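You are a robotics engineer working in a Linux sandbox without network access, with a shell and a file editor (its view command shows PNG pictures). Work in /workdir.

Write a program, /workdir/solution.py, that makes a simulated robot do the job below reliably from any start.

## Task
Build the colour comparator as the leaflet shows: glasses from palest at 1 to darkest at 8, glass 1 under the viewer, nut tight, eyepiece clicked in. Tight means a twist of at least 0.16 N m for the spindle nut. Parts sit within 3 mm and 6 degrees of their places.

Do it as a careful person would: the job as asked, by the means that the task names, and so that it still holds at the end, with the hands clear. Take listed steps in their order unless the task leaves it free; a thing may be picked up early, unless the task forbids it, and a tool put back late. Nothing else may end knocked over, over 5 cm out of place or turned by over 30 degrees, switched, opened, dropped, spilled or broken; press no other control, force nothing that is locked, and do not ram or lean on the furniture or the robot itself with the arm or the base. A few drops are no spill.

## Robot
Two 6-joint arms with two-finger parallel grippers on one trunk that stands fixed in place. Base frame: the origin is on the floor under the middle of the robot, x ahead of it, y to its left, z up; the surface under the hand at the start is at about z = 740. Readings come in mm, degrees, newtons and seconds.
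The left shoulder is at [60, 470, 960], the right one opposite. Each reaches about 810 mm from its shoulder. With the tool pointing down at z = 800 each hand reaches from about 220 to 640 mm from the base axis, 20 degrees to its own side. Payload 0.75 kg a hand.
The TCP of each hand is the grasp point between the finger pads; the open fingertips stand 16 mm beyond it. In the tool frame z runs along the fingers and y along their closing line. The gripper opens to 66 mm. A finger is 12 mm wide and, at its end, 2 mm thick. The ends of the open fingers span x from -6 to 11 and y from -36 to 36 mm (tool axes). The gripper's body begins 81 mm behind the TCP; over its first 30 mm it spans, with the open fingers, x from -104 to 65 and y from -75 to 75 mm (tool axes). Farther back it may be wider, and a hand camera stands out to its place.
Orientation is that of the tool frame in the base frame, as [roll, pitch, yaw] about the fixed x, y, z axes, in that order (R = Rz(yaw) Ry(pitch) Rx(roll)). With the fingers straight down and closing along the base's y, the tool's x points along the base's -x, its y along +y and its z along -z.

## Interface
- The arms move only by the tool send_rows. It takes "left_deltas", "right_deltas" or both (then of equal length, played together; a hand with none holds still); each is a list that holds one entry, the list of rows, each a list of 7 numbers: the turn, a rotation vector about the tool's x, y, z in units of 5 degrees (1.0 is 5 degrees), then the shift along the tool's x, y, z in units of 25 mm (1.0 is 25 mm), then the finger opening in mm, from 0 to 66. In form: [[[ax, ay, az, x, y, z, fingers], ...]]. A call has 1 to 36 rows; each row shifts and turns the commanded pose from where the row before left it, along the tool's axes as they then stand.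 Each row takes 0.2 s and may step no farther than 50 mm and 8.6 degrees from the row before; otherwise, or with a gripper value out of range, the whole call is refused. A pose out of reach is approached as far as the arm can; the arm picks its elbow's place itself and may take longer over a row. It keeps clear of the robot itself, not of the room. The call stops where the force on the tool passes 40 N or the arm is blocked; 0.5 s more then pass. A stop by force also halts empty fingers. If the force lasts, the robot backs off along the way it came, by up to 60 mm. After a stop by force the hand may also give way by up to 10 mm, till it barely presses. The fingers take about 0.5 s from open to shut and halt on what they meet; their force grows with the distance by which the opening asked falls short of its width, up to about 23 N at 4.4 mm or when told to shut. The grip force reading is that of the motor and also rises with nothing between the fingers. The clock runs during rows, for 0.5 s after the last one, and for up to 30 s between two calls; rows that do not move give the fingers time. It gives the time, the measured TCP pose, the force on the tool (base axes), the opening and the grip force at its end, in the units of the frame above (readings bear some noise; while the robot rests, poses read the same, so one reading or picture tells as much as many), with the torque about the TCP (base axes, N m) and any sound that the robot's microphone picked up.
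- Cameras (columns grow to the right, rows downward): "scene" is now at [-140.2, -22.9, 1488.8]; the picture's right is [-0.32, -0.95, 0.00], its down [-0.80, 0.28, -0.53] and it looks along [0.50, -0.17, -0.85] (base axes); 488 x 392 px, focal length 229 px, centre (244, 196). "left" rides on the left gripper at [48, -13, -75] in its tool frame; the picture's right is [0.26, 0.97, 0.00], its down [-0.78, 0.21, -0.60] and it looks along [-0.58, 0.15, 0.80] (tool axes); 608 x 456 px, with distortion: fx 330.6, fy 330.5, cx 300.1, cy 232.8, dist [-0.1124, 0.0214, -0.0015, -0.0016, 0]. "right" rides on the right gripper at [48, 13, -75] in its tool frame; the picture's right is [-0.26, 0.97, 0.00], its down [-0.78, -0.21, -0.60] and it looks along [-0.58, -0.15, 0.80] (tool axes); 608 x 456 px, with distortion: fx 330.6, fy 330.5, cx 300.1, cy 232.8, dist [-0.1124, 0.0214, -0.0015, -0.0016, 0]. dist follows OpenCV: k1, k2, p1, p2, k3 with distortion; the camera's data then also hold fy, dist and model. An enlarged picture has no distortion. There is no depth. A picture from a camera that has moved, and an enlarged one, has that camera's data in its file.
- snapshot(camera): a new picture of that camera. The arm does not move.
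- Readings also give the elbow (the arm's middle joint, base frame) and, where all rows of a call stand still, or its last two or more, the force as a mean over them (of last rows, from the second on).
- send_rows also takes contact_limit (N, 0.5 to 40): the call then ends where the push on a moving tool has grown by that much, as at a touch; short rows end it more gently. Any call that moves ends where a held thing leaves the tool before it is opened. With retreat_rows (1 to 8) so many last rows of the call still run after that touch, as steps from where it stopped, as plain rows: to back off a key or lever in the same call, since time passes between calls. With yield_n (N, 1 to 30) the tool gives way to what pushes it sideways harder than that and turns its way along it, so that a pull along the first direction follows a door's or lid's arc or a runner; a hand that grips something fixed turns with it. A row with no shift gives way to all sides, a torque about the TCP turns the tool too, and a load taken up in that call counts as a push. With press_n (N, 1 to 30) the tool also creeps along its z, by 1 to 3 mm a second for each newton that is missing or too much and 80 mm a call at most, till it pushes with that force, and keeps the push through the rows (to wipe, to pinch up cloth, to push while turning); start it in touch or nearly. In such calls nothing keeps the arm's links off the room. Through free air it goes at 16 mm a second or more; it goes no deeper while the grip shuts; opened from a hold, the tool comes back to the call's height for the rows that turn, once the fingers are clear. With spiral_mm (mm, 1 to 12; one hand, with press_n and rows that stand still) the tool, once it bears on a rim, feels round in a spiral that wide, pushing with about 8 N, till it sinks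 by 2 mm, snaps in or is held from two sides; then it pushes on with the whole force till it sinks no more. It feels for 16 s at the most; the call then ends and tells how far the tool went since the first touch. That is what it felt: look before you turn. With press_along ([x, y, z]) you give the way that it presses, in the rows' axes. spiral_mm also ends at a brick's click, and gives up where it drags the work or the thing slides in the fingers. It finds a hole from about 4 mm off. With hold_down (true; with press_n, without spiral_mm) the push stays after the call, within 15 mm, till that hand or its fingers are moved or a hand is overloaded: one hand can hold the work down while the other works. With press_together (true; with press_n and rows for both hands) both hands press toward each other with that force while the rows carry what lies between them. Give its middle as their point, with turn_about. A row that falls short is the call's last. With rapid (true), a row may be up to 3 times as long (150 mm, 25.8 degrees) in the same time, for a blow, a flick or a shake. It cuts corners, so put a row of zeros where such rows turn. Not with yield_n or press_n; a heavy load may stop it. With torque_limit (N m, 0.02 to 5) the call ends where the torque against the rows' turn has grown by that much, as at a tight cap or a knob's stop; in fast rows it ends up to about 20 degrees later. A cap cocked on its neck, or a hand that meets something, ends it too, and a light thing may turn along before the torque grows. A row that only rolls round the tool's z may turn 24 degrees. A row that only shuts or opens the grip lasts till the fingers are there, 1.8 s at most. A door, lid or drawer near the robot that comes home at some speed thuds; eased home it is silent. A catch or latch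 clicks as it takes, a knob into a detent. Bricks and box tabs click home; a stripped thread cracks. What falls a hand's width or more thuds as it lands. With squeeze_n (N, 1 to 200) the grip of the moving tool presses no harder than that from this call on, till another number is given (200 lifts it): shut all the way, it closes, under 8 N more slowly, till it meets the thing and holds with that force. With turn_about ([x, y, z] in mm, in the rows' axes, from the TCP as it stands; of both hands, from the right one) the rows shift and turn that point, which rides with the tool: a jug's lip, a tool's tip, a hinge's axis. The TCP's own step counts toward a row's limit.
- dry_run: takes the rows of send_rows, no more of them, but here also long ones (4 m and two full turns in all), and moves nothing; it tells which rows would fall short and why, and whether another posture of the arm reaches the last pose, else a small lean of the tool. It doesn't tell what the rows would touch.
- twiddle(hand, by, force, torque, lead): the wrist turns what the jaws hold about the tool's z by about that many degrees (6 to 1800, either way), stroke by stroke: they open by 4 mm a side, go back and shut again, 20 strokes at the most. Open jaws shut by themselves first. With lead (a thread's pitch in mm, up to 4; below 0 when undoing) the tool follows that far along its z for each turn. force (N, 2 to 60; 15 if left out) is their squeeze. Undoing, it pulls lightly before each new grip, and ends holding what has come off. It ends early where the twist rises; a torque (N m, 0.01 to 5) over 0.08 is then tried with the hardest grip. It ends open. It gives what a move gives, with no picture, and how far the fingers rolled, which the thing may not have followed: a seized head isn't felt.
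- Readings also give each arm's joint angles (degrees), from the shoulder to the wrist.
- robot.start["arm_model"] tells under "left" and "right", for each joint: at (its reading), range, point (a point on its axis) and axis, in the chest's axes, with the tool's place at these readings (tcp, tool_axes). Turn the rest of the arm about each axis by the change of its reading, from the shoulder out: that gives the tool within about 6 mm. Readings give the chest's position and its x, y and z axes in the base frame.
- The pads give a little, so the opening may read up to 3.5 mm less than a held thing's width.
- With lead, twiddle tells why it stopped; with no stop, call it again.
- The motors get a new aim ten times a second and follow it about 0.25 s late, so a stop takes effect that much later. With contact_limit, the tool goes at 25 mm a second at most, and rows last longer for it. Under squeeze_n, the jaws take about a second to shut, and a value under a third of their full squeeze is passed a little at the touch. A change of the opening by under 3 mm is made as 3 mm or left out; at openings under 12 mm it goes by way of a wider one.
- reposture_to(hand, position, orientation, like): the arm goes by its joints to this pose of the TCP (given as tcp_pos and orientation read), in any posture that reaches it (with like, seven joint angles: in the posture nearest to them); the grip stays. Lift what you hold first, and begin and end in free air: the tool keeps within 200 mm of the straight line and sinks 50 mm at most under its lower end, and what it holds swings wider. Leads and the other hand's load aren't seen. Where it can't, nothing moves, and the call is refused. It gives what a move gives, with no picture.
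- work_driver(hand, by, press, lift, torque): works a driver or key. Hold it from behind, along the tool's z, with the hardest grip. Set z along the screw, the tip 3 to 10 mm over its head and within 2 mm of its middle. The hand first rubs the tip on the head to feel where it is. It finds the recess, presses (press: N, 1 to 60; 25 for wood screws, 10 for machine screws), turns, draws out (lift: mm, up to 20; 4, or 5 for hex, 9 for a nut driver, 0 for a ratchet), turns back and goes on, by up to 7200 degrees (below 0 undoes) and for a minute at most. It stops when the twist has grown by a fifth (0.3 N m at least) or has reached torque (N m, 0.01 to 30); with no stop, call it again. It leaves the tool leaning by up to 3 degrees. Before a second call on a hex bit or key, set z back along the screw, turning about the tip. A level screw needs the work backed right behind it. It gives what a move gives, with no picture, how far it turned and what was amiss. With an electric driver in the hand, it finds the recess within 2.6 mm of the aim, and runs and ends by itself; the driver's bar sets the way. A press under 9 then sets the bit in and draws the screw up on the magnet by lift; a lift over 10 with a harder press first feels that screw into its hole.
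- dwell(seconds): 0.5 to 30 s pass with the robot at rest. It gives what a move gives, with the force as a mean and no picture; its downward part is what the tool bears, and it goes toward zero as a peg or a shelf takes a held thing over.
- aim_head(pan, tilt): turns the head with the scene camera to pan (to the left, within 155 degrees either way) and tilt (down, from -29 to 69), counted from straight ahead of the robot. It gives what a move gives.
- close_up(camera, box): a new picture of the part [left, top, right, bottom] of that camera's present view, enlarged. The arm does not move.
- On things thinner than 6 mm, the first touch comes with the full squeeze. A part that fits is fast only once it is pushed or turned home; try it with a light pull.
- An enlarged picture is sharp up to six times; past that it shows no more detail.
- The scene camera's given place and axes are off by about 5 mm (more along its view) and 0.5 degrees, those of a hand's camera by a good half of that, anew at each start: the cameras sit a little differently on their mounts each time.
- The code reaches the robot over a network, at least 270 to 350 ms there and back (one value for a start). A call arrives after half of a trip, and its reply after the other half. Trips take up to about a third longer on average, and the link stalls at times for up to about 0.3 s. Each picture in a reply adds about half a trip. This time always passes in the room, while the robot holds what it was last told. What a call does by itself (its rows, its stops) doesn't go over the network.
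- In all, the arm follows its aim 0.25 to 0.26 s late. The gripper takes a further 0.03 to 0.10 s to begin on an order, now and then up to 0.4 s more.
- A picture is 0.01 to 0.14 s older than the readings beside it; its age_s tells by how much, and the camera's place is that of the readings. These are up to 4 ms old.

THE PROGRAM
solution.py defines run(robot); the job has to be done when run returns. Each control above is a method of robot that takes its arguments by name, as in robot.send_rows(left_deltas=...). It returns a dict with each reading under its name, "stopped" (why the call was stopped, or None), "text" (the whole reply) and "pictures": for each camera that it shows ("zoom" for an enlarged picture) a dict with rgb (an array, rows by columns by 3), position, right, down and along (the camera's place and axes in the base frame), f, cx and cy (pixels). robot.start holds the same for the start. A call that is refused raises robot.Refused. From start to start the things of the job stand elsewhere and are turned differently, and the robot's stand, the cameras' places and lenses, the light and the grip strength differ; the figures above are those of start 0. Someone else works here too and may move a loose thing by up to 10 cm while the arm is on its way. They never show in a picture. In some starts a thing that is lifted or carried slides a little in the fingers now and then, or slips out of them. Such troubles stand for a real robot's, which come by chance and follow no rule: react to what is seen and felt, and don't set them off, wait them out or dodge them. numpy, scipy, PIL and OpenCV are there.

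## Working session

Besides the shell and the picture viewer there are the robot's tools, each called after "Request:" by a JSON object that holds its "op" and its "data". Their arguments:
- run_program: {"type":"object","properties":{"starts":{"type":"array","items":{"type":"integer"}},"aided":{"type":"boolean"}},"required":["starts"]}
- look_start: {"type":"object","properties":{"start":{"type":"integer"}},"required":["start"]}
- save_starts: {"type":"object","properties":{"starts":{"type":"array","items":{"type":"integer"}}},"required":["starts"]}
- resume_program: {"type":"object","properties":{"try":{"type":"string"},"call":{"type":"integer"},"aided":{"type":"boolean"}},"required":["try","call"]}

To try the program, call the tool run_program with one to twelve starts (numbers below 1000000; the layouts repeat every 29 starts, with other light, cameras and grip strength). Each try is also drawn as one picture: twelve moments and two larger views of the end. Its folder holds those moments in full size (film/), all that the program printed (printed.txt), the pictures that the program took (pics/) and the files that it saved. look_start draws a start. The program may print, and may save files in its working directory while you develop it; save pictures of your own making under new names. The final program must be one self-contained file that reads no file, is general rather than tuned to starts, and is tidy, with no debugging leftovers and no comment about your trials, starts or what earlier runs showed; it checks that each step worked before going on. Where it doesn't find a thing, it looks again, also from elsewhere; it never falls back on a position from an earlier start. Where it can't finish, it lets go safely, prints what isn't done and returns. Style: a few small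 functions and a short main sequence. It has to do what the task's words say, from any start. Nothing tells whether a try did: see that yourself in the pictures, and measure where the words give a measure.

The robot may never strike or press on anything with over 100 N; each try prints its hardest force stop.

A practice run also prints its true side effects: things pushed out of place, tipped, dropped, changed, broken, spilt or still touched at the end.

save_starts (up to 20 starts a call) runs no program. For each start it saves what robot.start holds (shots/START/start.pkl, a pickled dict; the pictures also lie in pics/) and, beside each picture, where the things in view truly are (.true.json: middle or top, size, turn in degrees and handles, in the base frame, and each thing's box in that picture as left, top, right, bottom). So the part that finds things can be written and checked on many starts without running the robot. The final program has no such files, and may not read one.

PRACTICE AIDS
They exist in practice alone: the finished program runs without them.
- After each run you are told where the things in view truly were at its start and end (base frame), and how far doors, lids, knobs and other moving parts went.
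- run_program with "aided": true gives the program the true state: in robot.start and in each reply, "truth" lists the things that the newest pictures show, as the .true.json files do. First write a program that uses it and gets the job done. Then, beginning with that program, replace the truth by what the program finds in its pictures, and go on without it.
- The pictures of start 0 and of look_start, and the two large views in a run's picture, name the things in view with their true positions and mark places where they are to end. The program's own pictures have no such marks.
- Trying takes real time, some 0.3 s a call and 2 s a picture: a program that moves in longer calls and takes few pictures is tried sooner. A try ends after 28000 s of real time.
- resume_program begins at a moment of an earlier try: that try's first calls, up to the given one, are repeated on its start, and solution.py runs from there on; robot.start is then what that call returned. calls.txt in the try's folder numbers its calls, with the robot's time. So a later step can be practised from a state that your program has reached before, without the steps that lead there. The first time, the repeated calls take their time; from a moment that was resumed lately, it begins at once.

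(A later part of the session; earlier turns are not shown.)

```bash
cd /workdir && wc src/* && cat src/70_job.py
```

```text
   12    42   317 src/00_head.py
  149   691  5456 src/10_geometry.py
  149   856  6807 src/15_parts.py
  175  1190  9467 src/20_arm.py
  142   970  7935 src/30_view.py
   87   485  4465 src/40_eye.py
  153  1186  9869 src/45_survey.py
  209  1619 12123 src/50_plan.py
  282  1572 13766 src/60_worker.py
  293  1450 14200 src/70_job.py
 1651 10061 84405 total


# ---------------------------------------------------------------- the job

class Job:
    """The parts, the two workers and the steps of the leaflet."""

    def __init__(self, robot):
        self.robot, self.parts = robot, Kit()
        self.base, self.wheel = self.parts["base"], self.parts["wheel"]
        self.workers = [Worker(robot, side, self.parts) for side in ("right", "left")]
        self.head_error, self.glance, self.stale, self.setbacks = np.eye(4), None, True, 0

    def attempt(self, step, *arguments):
        """Does a step, and after trouble again from a safe state; tells whether it was done."""
        for again in range(8):
            try:
                for worker in self.workers * (again > 0):
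                    worker.withdraw()
                if again in (3, 5) and self.glance:
                    self.refresh()
                    self.calibrate()
                step(*arguments)
                return True
            except Trouble as trouble:
                print(f"Trouble: {trouble}.")
                log("TROUBLE", trouble)
                self.stale, self.setbacks = True, self.setbacks + 1
        return False

    def park(self, but=None):
        for worker in self.workers:
            if worker is not but:
                worker.park()
        return but

    def loose(self):
        return [part for part in self.parts.values() if part.anchor and not part.mounted]

    def scene(self, picture):
        return View(picture, self.head_error @ camera_pose(picture))

    def get_bearings(self):
        """Finds the base, and by it the errors of both arms and of the head's camera."""
        self.park()
        self.robot.aim_head(pan=(0, 8, -8)[self.setbacks % 3], tilt=50)
        view = self.scene(overview(self.robot))
        self.base.pose = Survey(view, []).find(self.base)
        if self.base.pose is None:
            raise Trouble("the base is not to be seen")
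        seen = view.fit(self.base.shape, self.base.pose, variances(10, 10, 10, 0.4, 0.4, 1))[0]
        self.calibrate()
        self.head_error = self.base.pose @ inverse(seen)

    def nearest(self, part):
        return sorted(self.workers, key=lambda worker: norm(worker.arm.shoulder - part.pose[:3, 3]))

    def calibrate(self):
        self.base.level()
        for worker, doubt in zip(self.nearest(self.base), (8, 2)):
            self.park(worker).calibrate(variances(doubt, doubt, 1, 0.3, 0.3, doubt / 4), np.roll(VANTAGES, self.setbacks, 0))

    def refresh(self):
        """Surveys the table anew if there was trouble, or if a glance shows that something is no longer in its place."""
        self.park()
        loose = self.loose()
        before, self.glance = self.glance, self.scene(self.robot.snapshot(camera="scene")["pictures"]["scene"])
        if self.stale or disturbed(before, self.glance, loose):
            picture = overview(self.robot)
            survey = Survey(self.scene(picture), [])
            if self.parts.table is None:
                self.parts.table = survey.table_outline()
            found = survey.find(self.base)
            if found is not None and norm((found - self.base.pose)[:2, 3]) > 6:
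                self.base.pose = found @ at(yaw=180 * (found[:3, 0] @ self.base.pose[:3, 0] < 0))
            survey.rule_out(self.parts.bodies(*loose))
            for part in survey.place(loose):
                if not self.spot_on_top(part, picture):
                    self.seek(part)
            self.stale = False

    def spot_on_top(self, part, picture):
        """Looks for a part on the flat tops of what is built; tells whether it is found there."""
        flats = [other for other in self.parts.values() if other.span > 50 and other not in self.loose()]
        survey, relief = Survey(self.scene(picture), self.parts.bodies(part, *flats)), Relief(self.parts.bodies(*self.loose()), 0)
        for flat in flats[::-1] * (part.span < 25):
            floor = apply(flat.pose, flat.shape.solids[0].corners)[:, 2].max()
            T = survey.find(part, floor)
            if T is not None and abs(relief.clearance(np.array([[*part.middle(T)[:2], floor]]))) < 2:
                part.found_at(T, floor)
                return True
        return False

    def seek(self, part):
        """Looks for a part with the hands' cameras, first where it was last."""
        spots = [np.array([x, y, TABLE]) for y in range(-500, 501, 200) for x in (330, 540)]
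        if part.pose is not None:
            part.level()
            spots = sorted([part.pose[:3, 3], *spots], key=lambda spot: norm(spot - part.pose[:3, 3]))
        for spot in spots:
            worker = self.park(self.workers[int(spot[1] > 0)])
            worker.face(spot, *VANTAGES[self.setbacks % 3])
            view = worker.eye.view(spot + [[-400, -400, 0], [400, 400, 0], [400, -400, 0], [-400, 400, 0]])
            fingers = [(solid, worker.arm.hand) for solid in finger_solids(worker.arm.width)]
            if not Survey(view, self.parts.bodies(part) + fingers).place([part], FOUND + 0.1):
                return
        if part.pose is None:
            raise Trouble(f"the {part.name} is not to be seen")

    def carry(self, room, ends):
        """Picks the part up; gives the worker that holds it, or None if the part had to be put down on the way."""
        grasp, hand, stop = route(room, self.workers, ends)
        room.part.tries[grasp] += 1
        self.park(grasp.worker).pick(room.part, hand)
        if stop is None:
            return grasp.worker
        grasp.worker.set_down(room, [stop, *room.free_places()])

    def move_aside(self, part, reserved):
        part.tries["aside"] += 1
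        self.carry(Room(self.parts, part, reserved=reserved), {})
        part.tries["aside"] = 0

    def unblock(self, part):
        """Moves aside a loose neighbour, if possible the one that keeps the hands from the part."""
        near = [other for other in self.loose() if 0 < norm((other.pose - part.pose)[:2, 3]) < 200]
        if not near:
            raise Trouble(f"neither hand can get at the {part.name}")
        other = max(near, key=lambda other: len(Room(self.parts, part, self.parts.bodies(part, other)).picks(self.workers)))
        self.move_aside(other, [(Solid(list(itertools.product((-200, 200), (-200, 200), (0, 50)))), at(*part.pose[:3, 3]))])

    def choose(self, part, options):
        """The worker and the hand's pose for the cheapest of these grasps; the other worker makes room."""
        grasp = min(options, key=lambda grasp: options[grasp][0], default=None)
        if grasp is None:
            raise Trouble(f"neither hand can get at the {part.name}")
        part.tries[grasp] += 1
        return self.park(grasp.worker), options[grasp][1]

    def place_base(self):
        """Pulls the base by its spindle to where the arms can work on it, after clearing its way."""
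        base = self.base
        for k in range(12):
            self.refresh()
            shift, obstacles = best_tow(self.parts, self.workers, 2 if k else 4)
            if obstacles:
                self.move_aside(obstacles[0], [(Solid(1.6 * base.shape.solids[0].corners), T) for T in towed(base, shift)])
            elif shift.any():
                self.tow(shift / np.ceil(norm(shift) / 65))
            else:
                return

    def tow(self, shift):
        """Pulls the base a short way, or till the spindle's collar creeps out of the fingers."""
        base = self.base
        worker, hand = self.choose(base, Room(self.parts, base, self.parts.bodies()).options(base.pose, grasps_of(base, self.workers), 5))
        worker.close_on(base, at(*-1.5 * unit(shift)) @ hand, base)
        base.pose, self.stale = towed(base, shift)[-1], True
        with contextlib.suppress(Trouble):
            worker.arm.move(at(*(shift + 12 * unit(shift))) @ worker.arm.hand, stride=12, rest=2, gain=0)
        worker.let_go()
        base.tries.clear()

    def bring(self, part):
        """Brings a part on to its seat, by way of other places if no one grasp will do; gives the worker, still gripping."""
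        self.refresh()
        for _ in range(5):
            room = Room(self.parts, part)
            ends = room.options(part.anchor.pose @ part.seat, grasps_of(part, self.workers, seating=True), 5)
            if not ends:
                raise Trouble(f"neither hand can get at the seat of the {part.name}")
            if not room.picks(self.workers):
                self.unblock(part)
            elif worker := self.carry(room, ends):
                worker.insert(room)
                return worker
        raise Trouble(f"the {part.name} gets no nearer to its seat")

    def mount(self, part):
        worker = self.bring(part)
        worker.let_go()
        worker.check_seat(part)

    def upright(self, part, roll):
        """The costs and the hands' poses for gripping the part from straight above, with the last joint at that angle."""
        found, above = {}, part.pose @ grasp_of(part, 0)
        for worker in self.workers:
            hand = above @ at(yaw=roll - backward(worker.arm.shoulder, above)[5])
            if np.isfinite(cost := effort(worker.arm, hand, headroom(part))):
                found[Grasp(worker, 0, 0)] = cost, hand
        return found

    def turn_wheel(self):
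        """Turns the wheel by its hub till cup 1, which has the green tab, is over the filter."""
        wheel, numbered = self.wheel, self.parts["white"].mounted
        worker = self.nearest(wheel)[0]
        for k in range(5):
            self.park(worker).face(wheel.pose[:3, 3], 0, 10, (0, 60, -60)[(k + self.setbacks) % 3])
            worker.check_seat(wheel)
            numbered |= worker.read_tab(worker.view(wheel), wheel)
            if not numbered:
                continue
            turn = yaw_of(wheel.place)
            if abs(turn) < 1.5:
                return
            worker, hand = self.choose(wheel, self.upright(wheel, -turn / 2))
            worker.close_on(wheel, hand, wheel)
            turn, wheel.place = yaw_of(wheel.place), wheel.seat
            worker.arm.roll_to(worker.arm.aim[5] + turn)
            worker.let_go()
        raise Trouble("the wheel does not come to cup 1")

    def tighten(self):
        """Screws the nut down stroke by stroke, and then tight."""
        nut = self.parts["nut"]
        self.refresh()
        worker, hand = self.choose(nut, self.upright(nut, -STROKE))
        worker.close_on(nut, hand, self.base)
        arm = worker.arm
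        for _ in range(14):
            if (not arm.roll_to(STROKE, torque_limit=0.1) or arm.twist > 0.2) and arm.cinch():
                break
            nut.place = at(z=max(-1, NUT_DOWN - nut.place[2, 3])) @ nut.place
            arm.grip(37)
            arm.roll_to(-STROKE)
            goal = self.upright(nut, -STROKE)[Grasp(worker, 0, 0)][1]
            miss = gap(goal, arm.hand)
            log("  stroke", miss[:3], arm.force)
            if norm(miss[:2]) > 2.5 or miss[2] > 3:
                arm.move(at(z=12) @ goal, stride=15)
            arm.lower(goal, [7, 3, 0.5])
            arm.grip(0)
            if not worker.holds(nut):
                raise Trouble("the fingers have not shut on the nut")
        else:
            raise Trouble("the nut does not come tight")
        worker.let_go()
        nut.place = nut.seat = at(-40, 0, NUT_DOWN)
        worker.check_seat(nut)

    def click(self):
        """Presses on the eyepiece's rim with the fingertips till it is heard to snap home."""
        eyepiece = self.parts["eyepiece"]
        if any("snap" in worker.arm.heard for worker in self.workers):
            return
        room, grasps = Room(self.parts, eyepiece), grasps_of(eyepiece, self.workers)
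        top = at(z=eyepiece.height - eyepiece.grip) @ eyepiece.pose
        worker, hand = self.choose(eyepiece, room.options(top, [grasp for grasp in grasps if abs(grasp.lean) <= 36]))
        arm, grasp, arm.opening = worker.arm, inverse(eyepiece.pose) @ hand, 22
        worker.hover(eyepiece.anchor, lambda: at(z=26) @ eyepiece.pose @ grasp)
        worker.close_in(eyepiece.pose @ grasp, [16, 9, 4], 2)
        arm.lower(eyepiece.pose @ grasp, [1, -1])
        for newtons in (8, 15, 21, 26, 30):
            if "snap" not in arm.heard:
                arm.bear(newtons)
                log("  press", newtons, arm.force, gap(arm.hand, eyepiece.pose @ grasp)[:3], arm.heard)
        worker.let_go()
        worker.check_seat(eyepiece)
        if "snap" not in arm.heard:
            raise Trouble("the eyepiece has not clicked")

    def square(self):
        """Sets the viewer straight by a pinch of its free end, for it can swing a little about its post."""
        viewer = self.parts["viewer"]
        worker = self.nearest(viewer)[0]
        for k in range(4):
            self.park(worker).face(viewer.pose[:3, 3], 0, 10, (0, 60, -60)[(k + self.setbacks) % 3])
            worker.check_seat(viewer)
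            if abs(yaw_of(viewer.place)) < 2 + 0.3 * k:
                return
            viewer.place = viewer.seat
            room = Room(self.parts, viewer)
            worker, hand = self.choose(viewer, room.options(viewer.pose @ at(-30), grasps_of(viewer, self.workers), 5))
            worker.close_on(viewer, hand, self.base)
            worker.let_go()
        raise Trouble("the viewer does not come straight")


def run(robot):
    job = Job(robot)
    steps = [("finding the base", job.get_bearings), ("placing the base", job.place_base)]
    after = {"wheel": ("finding cup 1", job.turn_wheel), "black": ("glass 1 under the viewer", job.turn_wheel),
             "nut": ("nut tight", job.tighten), "eyepiece": ("eyepiece clicked in", job.click)}
    for name, part in list(job.parts.items())[1:]:
        steps.append((name + " glass" * (name in GLASSES), job.mount, part))
        if name in after:
            steps.append(after[name])
    steps.append(("viewer set straight", job.square))
    while steps and job.attempt(*steps[0][1:]):
        steps.pop(0)
    for worker in job.workers:
        job.attempt(worker.withdraw)
    print("Not done: " + ", ".join(step[0] for step in steps) if steps else "The colour comparator is built.")
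```

```bash
cd /workdir && sed -n 220,476p runs/037_start14/out.txt | grep -v '^       [a-z]' | grep -v 'find \(base\|viewer\|cell\|shield\|eyepiece\)' | cut -c1-200; grep -n '^       nut' runs/037_start14/out.txt | tail -40 | cut -c1-100
```

```text
  fit024          share 0.94 n 66 inn [1.4 0.3 0.7 0.  0.2 0. ] sd [3.5 3.5 3.5 0.4 0.4 0.4] 0.0s
  fit025 base     share 0.78 n 283 inn [-0.  -4.7 -6.1 -2.8 -1.7  2.9] sd [10.5 12.5  7.3  2.5  1.7  4.3] 1.2s
  fit026 base     share 0.82 n 235 inn [-2.9  7.4  7.1  0.8  1.1  2. ] sd [6.1 3.5 2.6 0.8 0.8 0.6] 0.2s
  fit027 base     share 0.78 n 308 inn [-0.9  0.1 -1.4  0.4  0.7  0.5] sd [2.6 2.3 3.  0.4 0.5 0.3] 0.3s
  fit028 base     share 0.75 n 302 inn [-0.3 -0.2 -0.  -0.   0.3  0.2] sd [0.7 0.6 0.8 0.2 0.2 0.2] 0.3s
  fit029 base     share 0.86 n 313 inn [ 0.5  1.8  2.2  0.6  0.  -0.1] sd [1.  1.3 1.3 0.3 0.3 0.2] 0.4s
  fit030          share 1.00 n 66 inn [ 3.1 -1.5 -2.3  0.1  0.1 -0.2] sd [3.5 3.5 3.5 0.4 0.4 0.4] 0.0s
  fit031 base     share 0.90 n 366 inn [-1.2  1.9 -2.6 -0.2  0.4  1.4] sd [9.6 7.8 9.9 1.9 2.7 3.5] 1.1s
  fit032 base     share 0.89 n 310 inn [-2.2 -0.1  0.4  0.   0.3 -0. ] sd [2.2 2.7 1.8 0.6 0.5 0.4] 0.3s
  fit033 base     share 0.72 n 318 inn [ 0.2 -1.7  0.8  0.  -0.1  0. ] sd [1.8 2.  2.2 0.3 0.3 0.4] 0.4s
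  fit034 base     share 0.80 n 345 inn [ 0.1 -0.   0.1  0.   0.1 -0.1] sd [0.6 0.7 0.7 0.2 0.2 0.2] 0.3s
  fit035 base     share 0.88 n 290 inn [ 0.6  0.3  0.   0.  -0.2  0. ] sd [1.3 1.3 1.6 0.3 0.3 0.3] 0.4s
  glance []
  route nut right (0, 0) cost 3.1 + 3.4 None
  fit036 base     share 0.94 n 72 inn [ 0.9 -1.3  1.3  0.2  0.   0.3] sd [5.4 5.6 3.1 0.5 0.5 3.1] 0.3s
  fit037 base     share 0.96 n 80 inn [-0.2  0.3  0.   0.   0.2  0. ] sd [4.7 4.8 1.4 0.4 0.4 3. ] 0.2s
     lower 27.5 [-0.48  0.85 -0.25  0.71 -0.52 -0.01] [19.5 14.3 -0.9]
     lower 17.5 [-0.69 -0.56  0.14  0.43 -0.38 -0.02] [-1.4 -0.9  3. ]
     lower 8 [ 0.53  0.34  1.75  0.36 -0.45 -0.03] [-3.2 -2.6  3.2]
     lower 3 [ 1.03  0.03 -0.05  0.21 -0.45 -0.04] [-8.6 -6.9  1.5]
     lower 0.3 [-1.36 -0.95 -3.01 -0.28  0.47 -0.14] [-17.1 -12.7  -0.5]
  fit038 nut      share 0.81 n 75 inn [ 1.8  0.1 -2.2 -0.5  1.5 -0.9] sd [1.1 0.7 1.  0.9 1.3 1.5] 0.1s
  fit039 base     share 0.94 n 70 inn [ 0.3  0.1 -0.   0.1  0.  -0.1] sd [4.4 4.5 1.2 0.4 0.4 3. ] 0.2s
     lower 12 [ 0.32 -0.13  2.72  0.04 -0.53 -0.29] [20.5 14.1 -1.7]
     lower 8 [-0.09  0.07  1.52 -0.02 -0.45  0.  ] [3.7 2.4 3.7]
     lower 5 [-0.38 -0.53 -0.4  -0.26 -0.13  0.2 ] [-10.1  -8.1   1.3]
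     lower 2.5 [ 0.03  0.08  0.01 -0.17 -0.08  0.2 ] [-5.8 -5.1  1.7]
     lower 0.5 [ 0.53  0.57  0.53 -0.06 -0.23 -0.11] [-7.6 -6.1  1. ]
  pressed [ 513.83 -133.08  841.35] [-6.1 -6.   7.1]
  rolled [ 514.84 -132.58  834.35] [-0.1 -1.1  0.8] 0.06
  pulled [-0.3   0.2   0.7   0.01  0.1  -0.  ] [13.7  9.9 -8.4]
  fit040 base     share 0.79 n 133 inn [-0.5 -2.5 -0.5 -0.2 -0.3 -1.4] sd [4.4 4.4 1.2 0.4 0.4 3. ] 0.3s
  fit041 nut      share 0.56 n 94 inn [ 0.5  1.2 -5.6 -0.9  0.1 -0. ] sd [1.5 1.5 3.  2.5 2.5 3. ] 0.4s
  seat nut [-0.02 -1.24 -5.63] tilt 0.9 yaw 170.0
  fit042 base     share 0.78 n 245 inn [-1.6 -1.6 -1.6 -0.1 -0.2 -0.1] sd [5.5 5.  4.5 0.5 0.6 3. ] 0.4s
  fit043 nut      share 0.72 n 93 inn [ -1.3  -0.2 -10.8   1.9  -0.5  -0. ] sd [1.5 1.5 3.  2.5 2.5 3. ] 0.4s
  seat nut [  1.24   0.63 -10.76] tilt 1.9 yaw 170.0
  fit044 base     share 0.82 n 181 inn [ 1.2  1.7  0.3  0.3 -0.5 -0.2] sd [4.6 4.4 1.8 0.4 0.4 3. ] 0.3s
  fit045 nut      share 0.85 n 96 inn [ -1.3  -0.5 -10.4   0.7  -0.2   0. ] sd [1.5 1.5 3.  2.5 2.5 3. ] 0.4s
  seat nut [  1.05   0.95 -10.37] tilt 0.7 yaw 170.0
  fit046 base     share 0.87 n 230 inn [-0.8 -1.7 -0.8  0.3 -0.3 -0. ] sd [4.4 4.5 1.5 0.4 0.4 3. ] 0.4s
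  fit047 nut      share 0.74 n 93 inn [ -1.1  -0.2 -10.8   0.   -0.9  -0. ] sd [1.5 1.5 3.  2.5 2.5 3. ] 0.4s
  seat nut [  1.02   0.62 -10.78] tilt 0.9 yaw 170.0
TROUBLE the nut does not sit right
  route nut right (0, 0) cost 4.6 + 4.7 None
  fit048 base     share 0.94 n 71 inn [0.7 0.9 1.1 0.1 0.1 0.3] sd [4.5 4.4 2.8 0.5 0.5 3. ] 0.3s
  fit049 base     share 0.96 n 84 inn [-0.4  0.3  0.3  0.   0.2  0. ] sd [4.3 4.3 1.4 0.4 0.4 3. ] 0.2s
     lower 27.5 [-0.05  0.81  1.72  0.93 -1.17  0.14] [18.2 14.5 -2. ]
     lower 17.5 [ 0.06 -0.08  1.39  0.44 -0.81  0.24] [-8.3 -6.3  2. ]
     lower 8 [-0.32  0.43 -0.74  0.18 -0.09  0.03] [-16.9 -11.9   0.1]
     lower 3 [ 0.79  0.63  2.77  0.24 -0.31  0.03] [-2.2 -1.3  2.7]
     lower 0.3 [ 0.09 -0.66 -0.98 -0.38  0.21  0.03] [-10.7  -7.6   2.6]
  fit050 nut      share 0.85 n 81 inn [ 1.8  0.2 -2.1 -0.5  0.9 -0.8] sd [1.  0.8 1.  1.1 1.2 1.5] 0.1s
  fit051 base     share 0.97 n 76 inn [ 0.3 -0.   0.1  0.1  0.1 -0. ] sd [4.3 4.3 1.2 0.4 0.4 3. ] 0.3s
     lower 12 [ 0.31  0.73  1.72  0.64 -0.14  0.08] [19.5 15.1 -1.1]
     lower 8 [ 0.31 -0.27  0.3   0.36 -0.14  0.07] [-1.6 -0.7  3.3]
     lower 5 [ 0.82 -0.17  0.31  0.36 -0.14  0.07] [2.3 2.7 3.4]
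     lower 2.5 [ 0.92 -0.18  1.12  0.43 -0.21  0.07] [2.8 1.4 3.1]
     lower 0.5 [-0.08 -0.68  0.3   0.29 -0.07  0.06] [5.1 2.6 4.2]
  pressed [ 511.97 -137.48  844.87] [-1.8 -0.8  9.6]
  rolled [ 509.37 -133.26  844.07] [-13.5  -7.4   4.7] 0.01
  pulled [-2.51 -1.59  4.74 -0.5   0.78  0.  ] [-0.4 -0.6 -6.7]
TROUBLE the nut has not taken the thread
  fit052 nut      share 0.73 n 81 inn [ 0.2 -0.5  1.5  0.8 -0.8 -0.6] sd [1.1 0.7 1.  0.9 1.3 1.5] 0.1s
  fit053 nut      share 0.80 n 80 inn [ 0.9  0.1  1.1  3.5 -5.3 -0.7] sd [3.6 2.2 4.1 4.2 6.9 3. ] 0.2s
     lower 12 [-2.34 -0.89  5.64  0.    0.14 -0.27] [-12.3  -7.5   2. ]
     lower 5 [-0.33 -0.38 -0.05 -0.31  0.05  0.06] [-11.2  -6.5   3. ]
     lower 1.5 [ 0.58  0.81 -0.02 -0.08 -0.28  0.05] [-2.3 -2.   4. ]
     lower 0 [ 0.09  0.31 -0.33 -0.19 -0.12 -0.05] [-3.4 -1.3  2.5]
   find nut 740 0.66
  fit054          share 1.00 n 66 inn [1.4 0.3 0.8 0.  0.2 0.1] sd [3.5 3.5 3.5 0.4 0.4 0.4] 0.0s
  fit055 base     share 0.75 n 328 inn [-5.1 -1.1 -5.6 -2.3 -0.7  3.2] sd [10.8 10.8  7.2  2.2  2.   4.4] 1.1s
  fit056 base     share 0.89 n 336 inn [ 0.5  4.4  3.6  0.8 -0.4  0.2] sd [2.9 4.4 4.1 0.9 0.6 0.5] 0.3s
  fit057 base     share 0.70 n 310 inn [ 0.1  0.3 -0.4 -0.  -0.1  0. ] sd [2.  1.2 1.6 0.3 0.4 0.4] 0.3s
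  fit058 base     share 0.84 n 241 inn [ 2.  -0.5  1.1 -0.5 -0.4 -0.2] sd [2.3 2.5 2.2 0.5 0.5 0.3] 0.3s
  fit059 base     share 0.78 n 334 inn [-0.4 -0.1 -0.7  0.  -0.1  0.1] sd [2.3 2.1 3.  0.3 0.4 0.2] 0.3s
  fit060          share 1.00 n 66 inn [ 3.1 -1.5 -2.4  0.1  0.2 -0.2] sd [3.5 3.5 3.5 0.4 0.4 0.4] 0.0s
  fit061 base     share 0.82 n 352 inn [-3.1 -2.  -0.2 -0.7  0.3  1.1] sd [9.  8.  9.6 2.1 2.5 3.6] 1.0s
  fit062 base     share 0.91 n 326 inn [-0.1  1.  -0.   0.1 -0.2  0.1] sd [3.9 2.1 3.3 0.4 0.7 0.6] 0.3s
  fit063 base     share 0.91 n 384 inn [ 0.8  0.3  0.1 -0.1 -0.2  0.1] sd [1.5 1.7 1.8 0.4 0.3 0.4] 0.5s
  fit064 base     share 0.89 n 337 inn [-3.   0.7 -0.7  0.2  0.5 -0.2] sd [1.6 1.2 1.2 0.4 0.4 0.3] 0.4s
  fit065 base     share 0.72 n 361 inn [ 0.5 -0.1  0.7  0.2 -0.1  0.1] sd [1.3 1.7 2.4 0.3 0.3 0.2] 0.4s
  glance []
  route nut right (0, 0) cost 6.0 + 6.3 None
  fit066 nut      share 0.91 n 99 inn [ 3.4  1.  -1.2 -0.2  0.3 -0. ] sd [5.  5.  1.5 1.  1.  3. ] 0.1s
  fit067 nut      share 0.58 n 93 inn [ 2.4  0.8 -1.3 -0.3 -0.   0. ] sd [5.  5.  1.5 1.  1.  3. ] 0.1s
TROUBLE the nut lies the other way round
   find nut 740 0.63
  route nut right (138, 0) cost 3.1 + 31.7 (array([ 423., -275.,  754.]), 88)
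  fit068 nut      share 0.85 n 91 inn [ 2.7  1.8 -4.6 -0.2 -0.5  0. ] sd [5.  5.  1.5 1.  1.  3. ] 0.1s
  fit069 nut      share 0.93 n 97 inn [ 2.5  1.8 -0.9 -0.1 -0.7  0. ] sd [5.  5.  1.5 1.  1.  3. ] 0.1s
  fit070 nut      share 0.93 n 97 inn [ 2.5  1.8 -0.9 -0.1 -0.6  0.1] sd [4.9 5.5 2.9 0.9 1.  3.2] 0.1s
     lower 27.5 [-0.94 -1.54 -1.18 -0.58  0.42  0.59] [-13.   -3.4   3.4]
     lower 17.5 [ 0.21  0.48  0.31 -0.12  0.07  0.32] [-2.1 -1.4  3.2]
     lower 8 [-0.55  0.34 -0.01 -0.17  0.14  0.29] [-4.5 -2.   4.4]
     lower 3 [-1.73 -0.17 -1.94 -0.39  0.62  0.15] [-13.3  -3.8   4.6]
     lower 0.3 [-0.31  0.09 -1.02 -0.33 -0.01  0.12] [-6.4 -2.   4.5]
  fit071 nut      share 0.82 n 78 inn [ 0.7  0.2  0.1 -0.3  0.2  0.3] sd [0.9 0.8 1.1 1.3 1.4 1.1] 0.0s
     lower 12 [-1.39 -1.71 -1.76 -0.81  0.47 -0.27] [-5.  -8.2  4.1]
     lower 5 [ 0.09 -0.29 -0.73 -0.29  0.21 -0.01] [-2.6 -3.4  4.2]
     lower 1.5 [-0.43 -0.8  -0.33 -0.35  0.24  0.01] [-2.4 -5.1  4.2]
     lower 0 [ 1.46  0.5   0.88  0.11 -0.44  0.23] [3.  3.6 5.2]
  route nut right (36, 0) cost 2.3 + 21.0 (array([ 429., -280.,  740.]), 0)
  fit072 nut      share 0.82 n 93 inn [ 6.9  6.2 -1.7 -1.1 -1.1 -0.1] sd [5.  5.  1.5 1.  1.  3. ] 0.0s
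  fit073 nut      share 0.83 n 109 inn [ 4.6  8.8 -1.1  1.2  1.2 -0.4] sd [5.  5.  1.5 1.  1.  3. ] 0.0s
  fit074 nut      share 0.83 n 109 inn [ 4.6  8.8 -1.2  1.2  1.2 -0.4] sd [4.5 4.6 1.9 0.9 0.9 3.1] 0.0s
  fit075 nut      share 0.82 n 93 inn [ 2.5 -2.7 -0.3 -1.4 -1.4 -0. ] sd [5.  5.  1.5 1.  1.  3. ] 0.0s
  fit076 nut      share 0.73 n 110 inn [ 0.2 -0.1  0.5  1.3  1.3 -0.1] sd [5.  5.  1.5 1.  1.  3. ] 0.0s
TROUBLE the nut lies the other way round
Traceback (most recent call last):
  File "/workdir/dev2.py", line 42, in run
    try: f(rec)
         ~^^^^^
  File "solution.py", line 6, in run
    dev2.hook(robot,6); dev2.resume_later(robot,'/workdir/runs/035_start14/state_mount_cover.pkl','mount_cover',616)
                        ~~~~~~~~~~~~~~~~~^^^^^^^^^^^^^^^^^^^^^^^^^^^^^^^^^^^^^^^^^^^^^^^^^^^^^^^^^^^^^^^^^^^^^^^^^^^
  File "/workdir/dev2.py", line 118, in resume_later
    resume(robot,path,after)
    ~~~~~~^^^^^^^^^^^^^^^^^^
  File "/workdir/dev2.py", line 84, in resume
    vis.run(robot)
    ~~~~~~~^^^^^^^
  File "/workdir/src/70_job.py", line 289, in run
    while steps and job.attempt(*steps[0][1:]):
                    ~~~~~~~~~~~^^^^^^^^^^^^^^^
  File "/workdir/dev2.py", line 81, in attempt
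    return traced(self,step,*a)
  File "/workdir/dev2.py", line 66, in traced
    ok=attempt(self,once,*a)
  File "/workdir/src/70_job.py", line 23, in attempt
    step(*arguments)
    ~~~~^^^^^^^^^^^^
  File "/workdir/dev2.py", line 64, in once
    if self.setbacks>max_setbacks and step.__name__!='withdraw': raise Watchdog('too many setbacks')
                                                                 ^^^^^^^^^^^^^^^^^^^^^^^^^^^^^^^^^^^
dev2.Watchdog: too many setbacks

38:       nut 0.67 0.69 0.34 [ 488.56 -147.26  807.21] 0 0
39:       nut 0.66 0.69 0.34 [ 488.52 -147.25  807.21] 0 0
40:       nut 0.59 0.46 0.35 [ 503.44 -151.24  820.87] 88 165
41:       nut 0.47 0.35 0.35 [ 488.36 -148.54  820.87] 88 -17
42:       nut 0.53 0.40 0.35 [ 504.82 -156.55  820.87] 88 148
43:       nut 0.55 0.37 0.35 [ 489.97 -147.12  820.87] 88 -33
85:       nut 0.67 0.70 0.34 [ 488.56 -147.26  807.21] 0 0
86:       nut 0.67 0.70 0.34 [ 488.54 -147.26  807.21] 0 0
87:       nut 0.58 0.46 0.35 [ 503.2  -151.36  820.87] 88 165
88:       nut 0.42 0.36 0.35 [ 488.11 -148.52  820.87] 88 -21
89:       nut 0.60 0.41 0.35 [ 504.73 -156.41  820.87] 88 148
90:       nut 0.59 0.39 0.35 [ 489.82 -147.18  820.87] 88 -35
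152:       nut 0.81 0.82 0.37 [ 416.06 -293.04  739.99] 0 0
153:       nut 0.77 0.81 0.37 [ 416.07 -293.01  739.99] 0 0
362:       nut 0.70 0.76 0.33 [ 496.48 -245.33  739.99] 0 0
363:       nut 0.72 0.77 0.33 [ 496.52 -245.35  739.99] 0 0
364:       nut 0.69 0.53 0.33 [ 483.32 -241.2   753.66] 88 -17
365:       nut 0.53 0.26 0.33 [ 494.63 -244.53  753.66] 88 160
366:       nut 0.59 0.53 0.33 [ 510.53 -250.4   753.66] 88 160
367:       nut 0.49 0.42 0.33 [ 496.39 -245.88  753.66] 88 -13
421:       nut 0.66 0.76 0.32 [ 496.45 -245.32  739.99] 0 0
422:       nut 0.65 0.76 0.32 [ 496.43 -245.31  740.  ] 0 0
423:       nut 0.70 0.54 0.31 [ 483.31 -241.14  753.66] 88 -17
424:       nut 0.50 0.30 0.31 [ 495.5  -245.38  753.66] 88 159
425:       nut 0.59 0.52 0.31 [ 510.4  -250.32  753.66] 88 160
426:       nut 0.47 0.42 0.31 [ 496.74 -245.72  753.66] 88 -8
```

```bash
cd /workdir && cat src/60_worker.py src/15_parts.py
```

```text
# ---------------------------------------------------------------- looking, taking and putting

STROKE = 135  # how far the last joint rolls to either side when it screws
VANTAGES = [(0, 35, 0), (35, 30, 70), (-35, 30, -70), (0, 15, 140), (0, 55, 20)]  # swing, lean and spin of the hand


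class Worker:
    """An arm with its camera, and the part which it holds."""

    def __init__(self, robot, side, parts):
        self.parts, self.arm = parts, Arm(robot, side)
        self.eye = Eye(robot, self.arm)
        self.home = pose(DOWN, [330, 520 * np.sign(self.arm.shoulder[1]), 1000])
        self.held, self.hold = None, None

    def fly(self, goal):
        """Goes to the goal or over it, no higher than is needed to pass over all that may lie between."""
        arm, relief = self.arm, Relief(self.parts.bodies(self.held), 14, least=66)
        points = hand_points(66)
        if self.held:
            points = np.vstack([points, apply(self.hold, self.held.corners)])
        way = [arm.hand] + [forward(arm.shoulder, joints) for joints in arm.line(arm.hand, goal, 15)]
        level = 24 + max(T[2, 3] - relief.clearance(apply(T, points)) for T in way)
        if level > arm.hand[2, 3] + 8:
            arm.move(at(z=level - arm.hand[2, 3]) @ arm.hand, stride=20)
        arm.move(at(z=max(0, level - goal[2, 3])) @ goal, rest=2)

    def travel(self, goal):
        self.fly(goal)
        if norm(gap(goal, self.arm.hand)[:2]) > 25:
            raise Trouble(f"the {self.arm.side} hand did not get to its place")
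        if self.arm.hand[2, 3] > goal[2, 3] + 8:
            self.arm.move(goal, stride=18)

    def park(self):
        if norm((self.home - self.arm.hand)[:3, 3]) > 50:
            self.arm.opening = 66
            self.fly(self.home)

    def face(self, point, swing, lean, spin):
        """Brings the camera to where it sees the point, as nearly in that way as the arm allows."""
        arm = self.arm
        bearing = np.degrees(np.arctan2(*(point - arm.shoulder)[1::-1]))
        hands = [at(*point, bearing + swing) @ pose(turn_by([0, -angle, 0]) @ DOWN) @ at(yaw=spin) @ at(60, 0, -170)
                 for angle in sorted(range(-10, 61, 5), key=lambda angle: abs(angle - lean))]
        hands = [hand for hand in hands if arm.strain(hand) < 2 and arm.off_body(apply(hand, hand_points(66)))]
        if hands:
            arm.opening = 66
            self.fly(hands[0])

    def view(self, *parts):
        if self.held:
            self.held.pose = self.arm.hand @ self.hold
        return self.eye.view(np.vstack([apply(part.pose, part.shape.points) for part in parts]))

    def screened(self, view, part):
        """The view, with all that may hide the part; the cover's disc is clear."""
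        hand = view.camera @ inverse(self.eye.mount)
        near = [body for body in self.parts.bodies(part, self.held) if norm((body[1] - part.pose)[:2, 3]) < 100 + 2 * part.span]
        view.screens = near + [(solid, hand) for solid in finger_solids(self.arm.width)]
        if self.held and self.held is not part:
            view.screens += self.held.bodies(hand @ self.hold)[self.held.name == "cover":]
        return view

    def calibrate(self, doubt, vantages):
        """Learns the errors of the arm and of its camera from several views of the base."""
        base = self.parts["base"]
        self.eye.restart()
        for vantage in vantages:
            self.face(apply(base.pose, [0, 0, 34]), *vantage)
            if self.eye.find_fingertips():
                break
        else:
            raise Trouble(f"the {self.arm.side} camera does not make out its fingers")
        self.eye.attend(base, doubt)
        seen = 0
        for vantage in vantages:
            self.face(apply(base.pose, [0, 0, 34]), *vantage)
            seen += self.eye.observe(self.screened(self.view(base), base))
        if seen < len(vantages) - 1:
            raise Trouble(f"the {self.arm.side} camera does not make out the base")

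    def locate(self, part, view=None):
        """Measures where the part is, as this arm has to reach for it."""
        part.level()
        view = self.screened(view or self.view(part), part)
        if turned_over(view, part):
            part.pose = part.twin(part.pose)
            raise Trouble(f"the {part.name} lies the other way round")
        self.eye.attend(part, variances(4, 4, 0.8, 0.3, 0.3, part.play))
        if not self.eye.observe(view):
            raise Trouble(f"the {part.name} is not where it was")
        if part.name == "wheel" and part.mounted:
            self.read_tab(view, part)

    def read_tab(self, view, wheel):
        """Numbers the wheel's cups by its green tab; tells whether that was seen."""
        cup = tabbed_cup(view, wheel.pose)
        wheel.pose = wheel.pose @ at(yaw=-45 * (cup or 0))
        return cup is not None

    def peek(self, part, hand):
        """Locates the part from beside that pose of the hand, where what the hand holds hides the least of it."""
        def merit(beside):
            view = self.screened(View(self.eye.lens, beside @ self.eye.mount), part)
            reachable = self.arm.off_body(apply(beside, hand_points(66)))
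            return min(len(view.outline(part.shape, part.pose)[0]), 140) * reachable - 30 * self.arm.strain(beside)

        self.fly(max((at(*turn_by([0, 0, yaw]) @ [far, 0, 25]) @ hand for far in (80, 130, 180) for yaw in range(0, 360, 45)), key=merit))
        self.locate(part)

    def hover(self, part, goal):
        """Goes to the hand pose that the function goal gives, which depends on where the part is."""
        hidden = self.held and self.held.name in ("wheel", "viewer")
        if hidden:
            self.peek(part, goal())
        self.travel(goal())
        for _ in range(3):
            if self.held and not self.regard():
                raise Trouble(f"the {self.held.name} is not in the fingers")
            if hidden:
                self.eye.observe(self.screened(self.view(part), part))
            else:
                self.locate(part)
            miss = gap(goal(), self.arm.hand)
            if norm(miss[:2]) < 7 and miss[2] < 7 and norm(miss[3:]) < 6:
                return
            if norm(miss[:3]) > 45 or norm(miss[3:]) > 20:
                raise Trouble(f"the {part.name} stands otherwise than was thought")
            self.arm.move(at(z=4) @ goal(), stride=15)

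    def close_in(self, goal, heights, tolerance):
        """Comes down by these heights, and once more from above if the hand ends too far to the side."""
        for _ in range(3):
            self.arm.lower(goal, heights)
            if norm(gap(goal, self.arm.hand)[:2]) < tolerance:
                return
            self.arm.move(at(z=heights[0] + 12) @ goal, stride=15)
        raise Trouble(f"the {self.arm.side} hand does not settle over its place")

    def close_on(self, part, hand, guide):
        """Shuts the fingers on the part with the hand in that pose, as it is found by a look at the guide."""
        arm, rise = self.arm, headroom(part)
        grasp, arm.opening = inverse(guide.pose) @ hand, opening_for(part)
        self.hover(guide, lambda: at(z=rise) @ guide.pose @ grasp)
        self.close_in(guide.pose @ grasp, [rise - 8, rise - 18], 2.7)
        arm.lower(guide.pose @ grasp, [8, 3, 0.3])
        if norm(gap(guide.pose @ grasp, arm.hand)[:3]) > 5:
            raise Trouble(f"the fingers do not get down round the {part.name}")
        arm.grip(0)
        if not self.holds(part):
            raise Trouble(f"the fingers have not shut on the {part.name}")

    def holds(self, part):
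        return -4.5 < self.arm.width - 2 * part.radius < 3

    def regard(self):
        """Measures how the held part sits in the fingers; tells whether it is there."""
        arm, part, pads = self.arm, self.held, at(2.8, 0, 14)
        view = self.screened(self.view(part), part)
        H = slopes(lambda step: arm.hand @ pads @ nudged(np.eye(4), step) @ inverse(pads) @ self.hold, np.zeros(6))
        T, share, _ = view.fit(part.shape, part.pose, H @ variances(1.2, 0.4, 1, 0.6, 1.5, 1.5) @ H.T)
        if share < 0.8:
            slid = view.fit(part.shape, part.pose, H @ variances(4, 0.5, 4, 1, 8, 3) @ H.T)
            T, share = slid[:2] if slid[1] > share + 0.05 else (T, share)
        if share > FOUND:
            self.hold = inverse(arm.hand) @ T
        return share > FOUND and self.holds(part)

    def pick(self, part, hand):
        self.close_on(part, hand, part.anchor if part.mounted else part)
        self.held, self.hold, part.mounted, part.floor = part, inverse(self.arm.hand) @ part.pose, False, TABLE
        self.hold[1, 3] -= apply(self.hold, [0, 0, part.grip])[1]

    def let_go(self):
        """Lets up, opens the fingers and draws them off upward."""
        arm = self.arm
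        if self.held:
            self.held.pose, self.held = arm.hand @ self.hold, None
        arm.bear(0)
        arm.grip(min(66, max(arm.opening, arm.width + 12)))
        arm.move(at(z=32) @ arm.hand, stride=15)

    def turn_for(self, room, place, slack):
        """The place, turned about its axis as suits the hand that holds the part; None if it cannot be reached."""
        hand = room.best_hand(self.arm, place, inverse(self.hold), slack)[1]
        return None if hand is None else hand @ self.hold

    def set_down(self, room, places):
        """Stands the held part on the first of these places on the table that the hand can reach."""
        place = next((T for T in (self.turn_for(room, place, 3) for place in places) if T is not None), None)
        if place is None:
            raise Trouble(f"there is no place to put the {self.held.name} down")
        self.travel(at(z=22) @ place @ inverse(self.hold))
        self.regard()
        self.arm.lower(place @ inverse(self.hold), [12, 5, 1.5, 0])
        self.let_go()

    def sink(self, goal, doubt=0):
        """Pushes the held part down to the goal, whose height is in that much doubt, and rocks it where it catches."""
        for radius in (0, 1.2, 2.2, 3):
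            if radius:
                self.arm.wiggle(radius)
            self.arm.lower(goal, [3, 0.5, -1.5] if radius == 0 else [-1.5])
            if gap(self.arm.hand, goal)[2] < 1.5:
                return
        if gap(self.arm.hand, goal)[2] > doubt:
            raise Trouble(f"the {self.held.name} does not go in")

    def insert(self, room):
        """Lowers the held part on to its seat."""
        part = self.held
        place = self.turn_for(room, part.anchor.pose @ part.seat, 8)
        if place is None:
            raise Trouble(f"the {part.name} cannot be brought to its seat as it is held")
        seat = part.seated(place)

        def above(height):
            return at(z=height) @ part.anchor.pose @ seat @ inverse(self.hold)

        self.hover(part.anchor, lambda: above(part.depth + 20))
        self.close_in(above(part.depth), [12, 8, 5, 2.5], 1.8)
        self.arm.lower(above(part.depth), [0.5])
        if part.depth > 8:
            self.sink(above(part.depth - 5.5))
        if part.depth > 20:
            self.sink(above(part.depth - 11))
            self.arm.move(above(7), stride=6)
        if part.name == "nut":
            self.start_thread()
        else:
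            self.sink(above(0), min(0.4 * part.depth, 3.5))
        self.held, part.mounted, part.place = None, True, seat

    def start_thread(self):
        """Presses the nut on the spindle, gives it a first turn and tries by a light pull whether it is fast."""
        arm = self.arm
        arm.bear(7)
        log("  pressed", arm.hand[:3, 3], arm.force)
        arm.wiggle(1.2)
        arm.roll_to(STROKE, torque_limit=0.2)
        log("  rolled", arm.hand[:3, 3], arm.force, arm.twist)
        arm.bear(0)
        low = arm.hand
        arm.move(at(z=10) @ low, stride=5, gain=0)
        log("  pulled", gap(arm.hand, low), arm.force)
        if gap(arm.hand, low)[2] > 4:
            raise Trouble("the nut has not taken the thread")

    def check_seat(self, part):
        """Makes sure by a picture of both that the part sits on its anchor; in doubt it looks again from elsewhere."""
        place, located = None, False
        for vantage in [None, *VANTAGES[:3]]:
            if vantage:
                self.face(part.pose[:3, 3], *vantage)
            view = self.view(part, part.anchor)
            with contextlib.suppress(Trouble):
                self.locate(part.anchor, view)
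                located = True
                T, share, _ = self.screened(view, part).fit(part.shape, part.pose, variances(1.5, 1.5, 3, 2.5, 2.5, part.play))
                if share > FOUND:
                    place = inverse(part.anchor.pose) @ T
                    miss = inverse(part.seat) @ place
                    log("  seat", part.name, miss[:3, 3], "tilt %.1f yaw %.1f" % (tilt_of(miss), yaw_of(place)))
                    if norm(miss[:2, 3]) < 3.6 and -4 < miss[2, 3] < 2.5 and tilt_of(miss) < 5:
                        part.place = part.seated(T)
                        return
        if located:
            part.place, part.mounted = (part.pose, False) if place is None else (place, True)
        raise Trouble(f"the {part.name} does not sit right")

    def withdraw(self):
        """Stands what the fingers hold on a free place and goes home with them open."""
        if self.held and self.holds(self.held):
            room = Room(self.parts, self.held)
            self.set_down(room, sorted(room.free_places(), key=lambda place: room.best_hand(self.arm, place, inverse(self.hold))[0]
                                       + norm((place - self.arm.hand)[:2, 3]) / 200))
        elif self.held or self.arm.hand[2, 3] < TABLE + 200:
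            self.let_go()
        self.park()


# ---------------------------------------------------------------- the parts, in millimetres from the middle of their foot

TABLE = 740
GLASSES = ["white", "cream", "yellow", "gold", "orange", "red", "brown", "black"]
NUT_DOWN = 80  # the height of the tight nut on the base
CUPS = [at(yaw=-45 * k) @ at(42, 0, 4.85) for k in range(8)]


def base_shape():
    shape = Shape().block((-105, 105), (-66, 66), (0, 34))
    shape.drum(12, 34, 44, -40, rims=[1]).drum(4, 44, 87, -40, rims=[]).ring(2.8, 88, -40)
    shape.drum(4, 34, 102.5, 88, rims=[]).ring(2.5, 104, 88)
    return shape.ring(16.2, 34, 2).ring(17.2, 34, 52)


def wheel_shape():
    shape = Shape().drum(58, 0, 4, rims=[1], sides=False).drum(12, 4, 19, rims=[1]).ring(4.4, 19)
    for cup in CUPS:
        shape.drum(13.55, 4, 10.6, *cup[:2, 3], rims=[1], sides=False).ring(7.5, 4.85, *cup[:2, 3], sunk=True)
    return shape


def cover_shape():
    shape = Shape().drum(56, 1.1, 3.1, rims=[1], sides=False).drum(13.1, 5.8, 15.4)
    return shape.ring(56, 1.2)


def round_shapes():
    return {"filter": Shape().drum(15, 0, 13, bevel=0.8),
            "nut": Shape().drum(13.8, 3.7, 15).drum(8.6, 0, 3.7, sides=False, rims=[0]).ring(4.85, 15),
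            "cell": Shape().drum(16.3, 0, 68.5, rims=[0]).drum(16.5, 68.5, 73.5).ring(15, 75),
            "shield": Shape().drum(20.5, 0, 70).ring(18, 70),
            "eyepiece": Shape().drum(10.9, 0.6, 10.6, rims=[0]).drum(13.8, 10.6, 32.8, rims=[0]).drum(15, 32.8, 41),
            **{name: Shape().drum(10, 0, 14, bevel=0.8) for name in GLASSES}}


# By part: half its width where it is gripped and the fingertips' height there; what it sits on, where, and how deep.
FITTING = {"base": (12, 37, None, None, 0),
           "filter": (15, 5.5, "base", at(2, 0, 30), 4),
           "wheel": (12, 8, "base", at(-40, 0, 44), 44),
           **{name: (10, 6.5, "wheel", cup, 5.75) for name, cup in zip(GLASSES, CUPS)},
           "cover": (13, 6, "base", at(-40, 0, 64), 24),
           "nut": (14, 5.5, "base", at(-40, 0, 87), 2),
           "cell": (16.5, 58, "base", at(52, 0, 22.7), 11.3),
           "shield": (20.5, 52, "base", at(52, 0, 34.7), 63),
           "viewer": (26, 11, "base", at(42.5, 0, 95), 9.7),
           "eyepiece": (14, 19, "viewer", at(-6.5, 0, 15.4), 10.6)}


class Part:
    """A part and its pose; once it is mounted, it keeps its place on its anchor."""

    def __init__(self, name, shape, parts):
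        self.name, self.shape = name, shape
        self.radius, self.grip, anchor, self.seat, self.depth = FITTING[name]
        self.anchor, self.mounted, self.place, self.floor = parts.get(anchor), False, None, TABLE
        self.corners = np.vstack([solid.corners for solid in shape.solids])
        self.height, self.span = float(self.corners[:, 2].max()), float(norm(self.corners[:, :2], axis=1).max())
        self.tries, self.play = collections.Counter(), 9 if name == "wheel" else 3
        self.spins = np.array([at(-40 * (name == "base"), yaw=yaw) for yaw in range(0, 360, 360 if name == "viewer" else 10)])

    @property
    def pose(self):
        return self.anchor.pose @ self.place if self.mounted else self.place

    @pose.setter
    def pose(self, T):
        if self.mounted:
            self.place = self.place @ at(yaw=yaw_of(inverse(self.pose) @ T))
            self.anchor.pose = T @ inverse(self.place)
        else:
            self.place = T

    def seated(self, T):
        """The place on its anchor which the part has when it sits on its seat, turned as in T."""
        return self.seat @ at(yaw=yaw_of(inverse(self.anchor.pose @ self.seat) @ T))

    def middle(self, T):
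        return apply(T, [0, 0, self.height / 2])

    def grounded(self, turn, floor):
        """The pose of the part, so turned, when it rests on a floor with its middle over the origin."""
        T = pose(turn) @ at(z=-self.height / 2)
        return at(z=floor - apply(T, self.corners)[:, 2].min()) @ T

    def resting(self, yaw=0, tilt=0, floor=TABLE):
        return self.grounded(turn_by([0, 0, yaw]) @ turn_by([0, tilt, 0]), floor)

    def settled(self, T):
        """The nearest pose to T in which the part stands, lies or stands on its head."""
        tipped = (0, 88, 180)[round(tilt_of(T) / 90)] - tilt_of(T)
        turn = turn_by(tipped * unit(np.cross([0, 0, 1], T[:3, 2]))) @ T[:3, :3]
        return at(*self.middle(T)[:2]) @ self.grounded(turn, self.floor)

    def twin(self, T):
        """The pose T, end for end."""
        return self.settled(T @ at(z=self.height) @ pose(turn_by([0, 180, 0])))

    def found_at(self, T, floor):
        """Takes up a pose seen from afar, which cannot tell the ends apart as well as an earlier look from near by."""
        old, self.floor = self.place, floor
        stayed = old is not None and norm(self.middle(T) - self.middle(old)) < 12
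        self.place = self.twin(T) if stayed and T[:3, 2] @ old[:3, 2] < -0.7 else T

    def level(self):
        """Takes the part, or what carries it, to rest flat."""
        if self.mounted:
            self.anchor.level()
        else:
            self.place = self.settled(self.place)

    def bodies(self, T=None):
        return [(solid, self.pose if T is None else T) for solid in self.shape.solids]


class Kit(dict):
    """The parts by name, in the leaflet's order, and the outline of the table."""

    def __init__(self):
        viewer = Shape().block((-55.5, 55.5), (-25.8, 25.8), (0, 26)).ring(12.3, 26, -6.5).ring(11.2, 25.8, -6.5)
        shapes = dict(round_shapes(), base=base_shape(), wheel=wheel_shape(), cover=cover_shape(), viewer=viewer)
        for name in FITTING:
            self[name] = Part(name, shapes[name], self)
        self.table = None

    def bodies(self, *but):
        return [body for part in self.values() if part.pose is not None and part not in but for body in part.bodies()]

    def margin(self, points):
        """How far the nearest of these points lies inside the table's edge."""
        return min(cv2.pointPolygonTest(self.table, point[:2].tolist(), True) for point in points)


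def finger_solids(opening):
    """The two fingers in the tool frame."""
    sections = [(16, -2.2, 7.8, 0, 1.5), (-25, -15.1, 16.7, 3.2, 18.5), (-43, -21, 30, 4.5, 22), (-60, -25, 30, 5, 23)]
    return [Solid([(x, side * (opening / 2 + y), z) for z, *edges in pair for x in edges[:2] for y in edges[2:]])
            for side in (1, -1) for pair in itertools.pairwise(sections)]


def fingertip_shape(opening):
    shape = Shape()
    for side in (1, -1):
        corners = np.array([(-12, 2.4, -15), (-2.2, 0, 16), (7.8, 0, 16), (7.8, 1.45, 16), (14.5, 14.4, -15)])
        corners = (corners + [0, opening / 2, 0]) * [1, side, 1]
        shape.line(*corners[:2]).line(*corners[1:3]).line(*corners[3:])
    return shape
```

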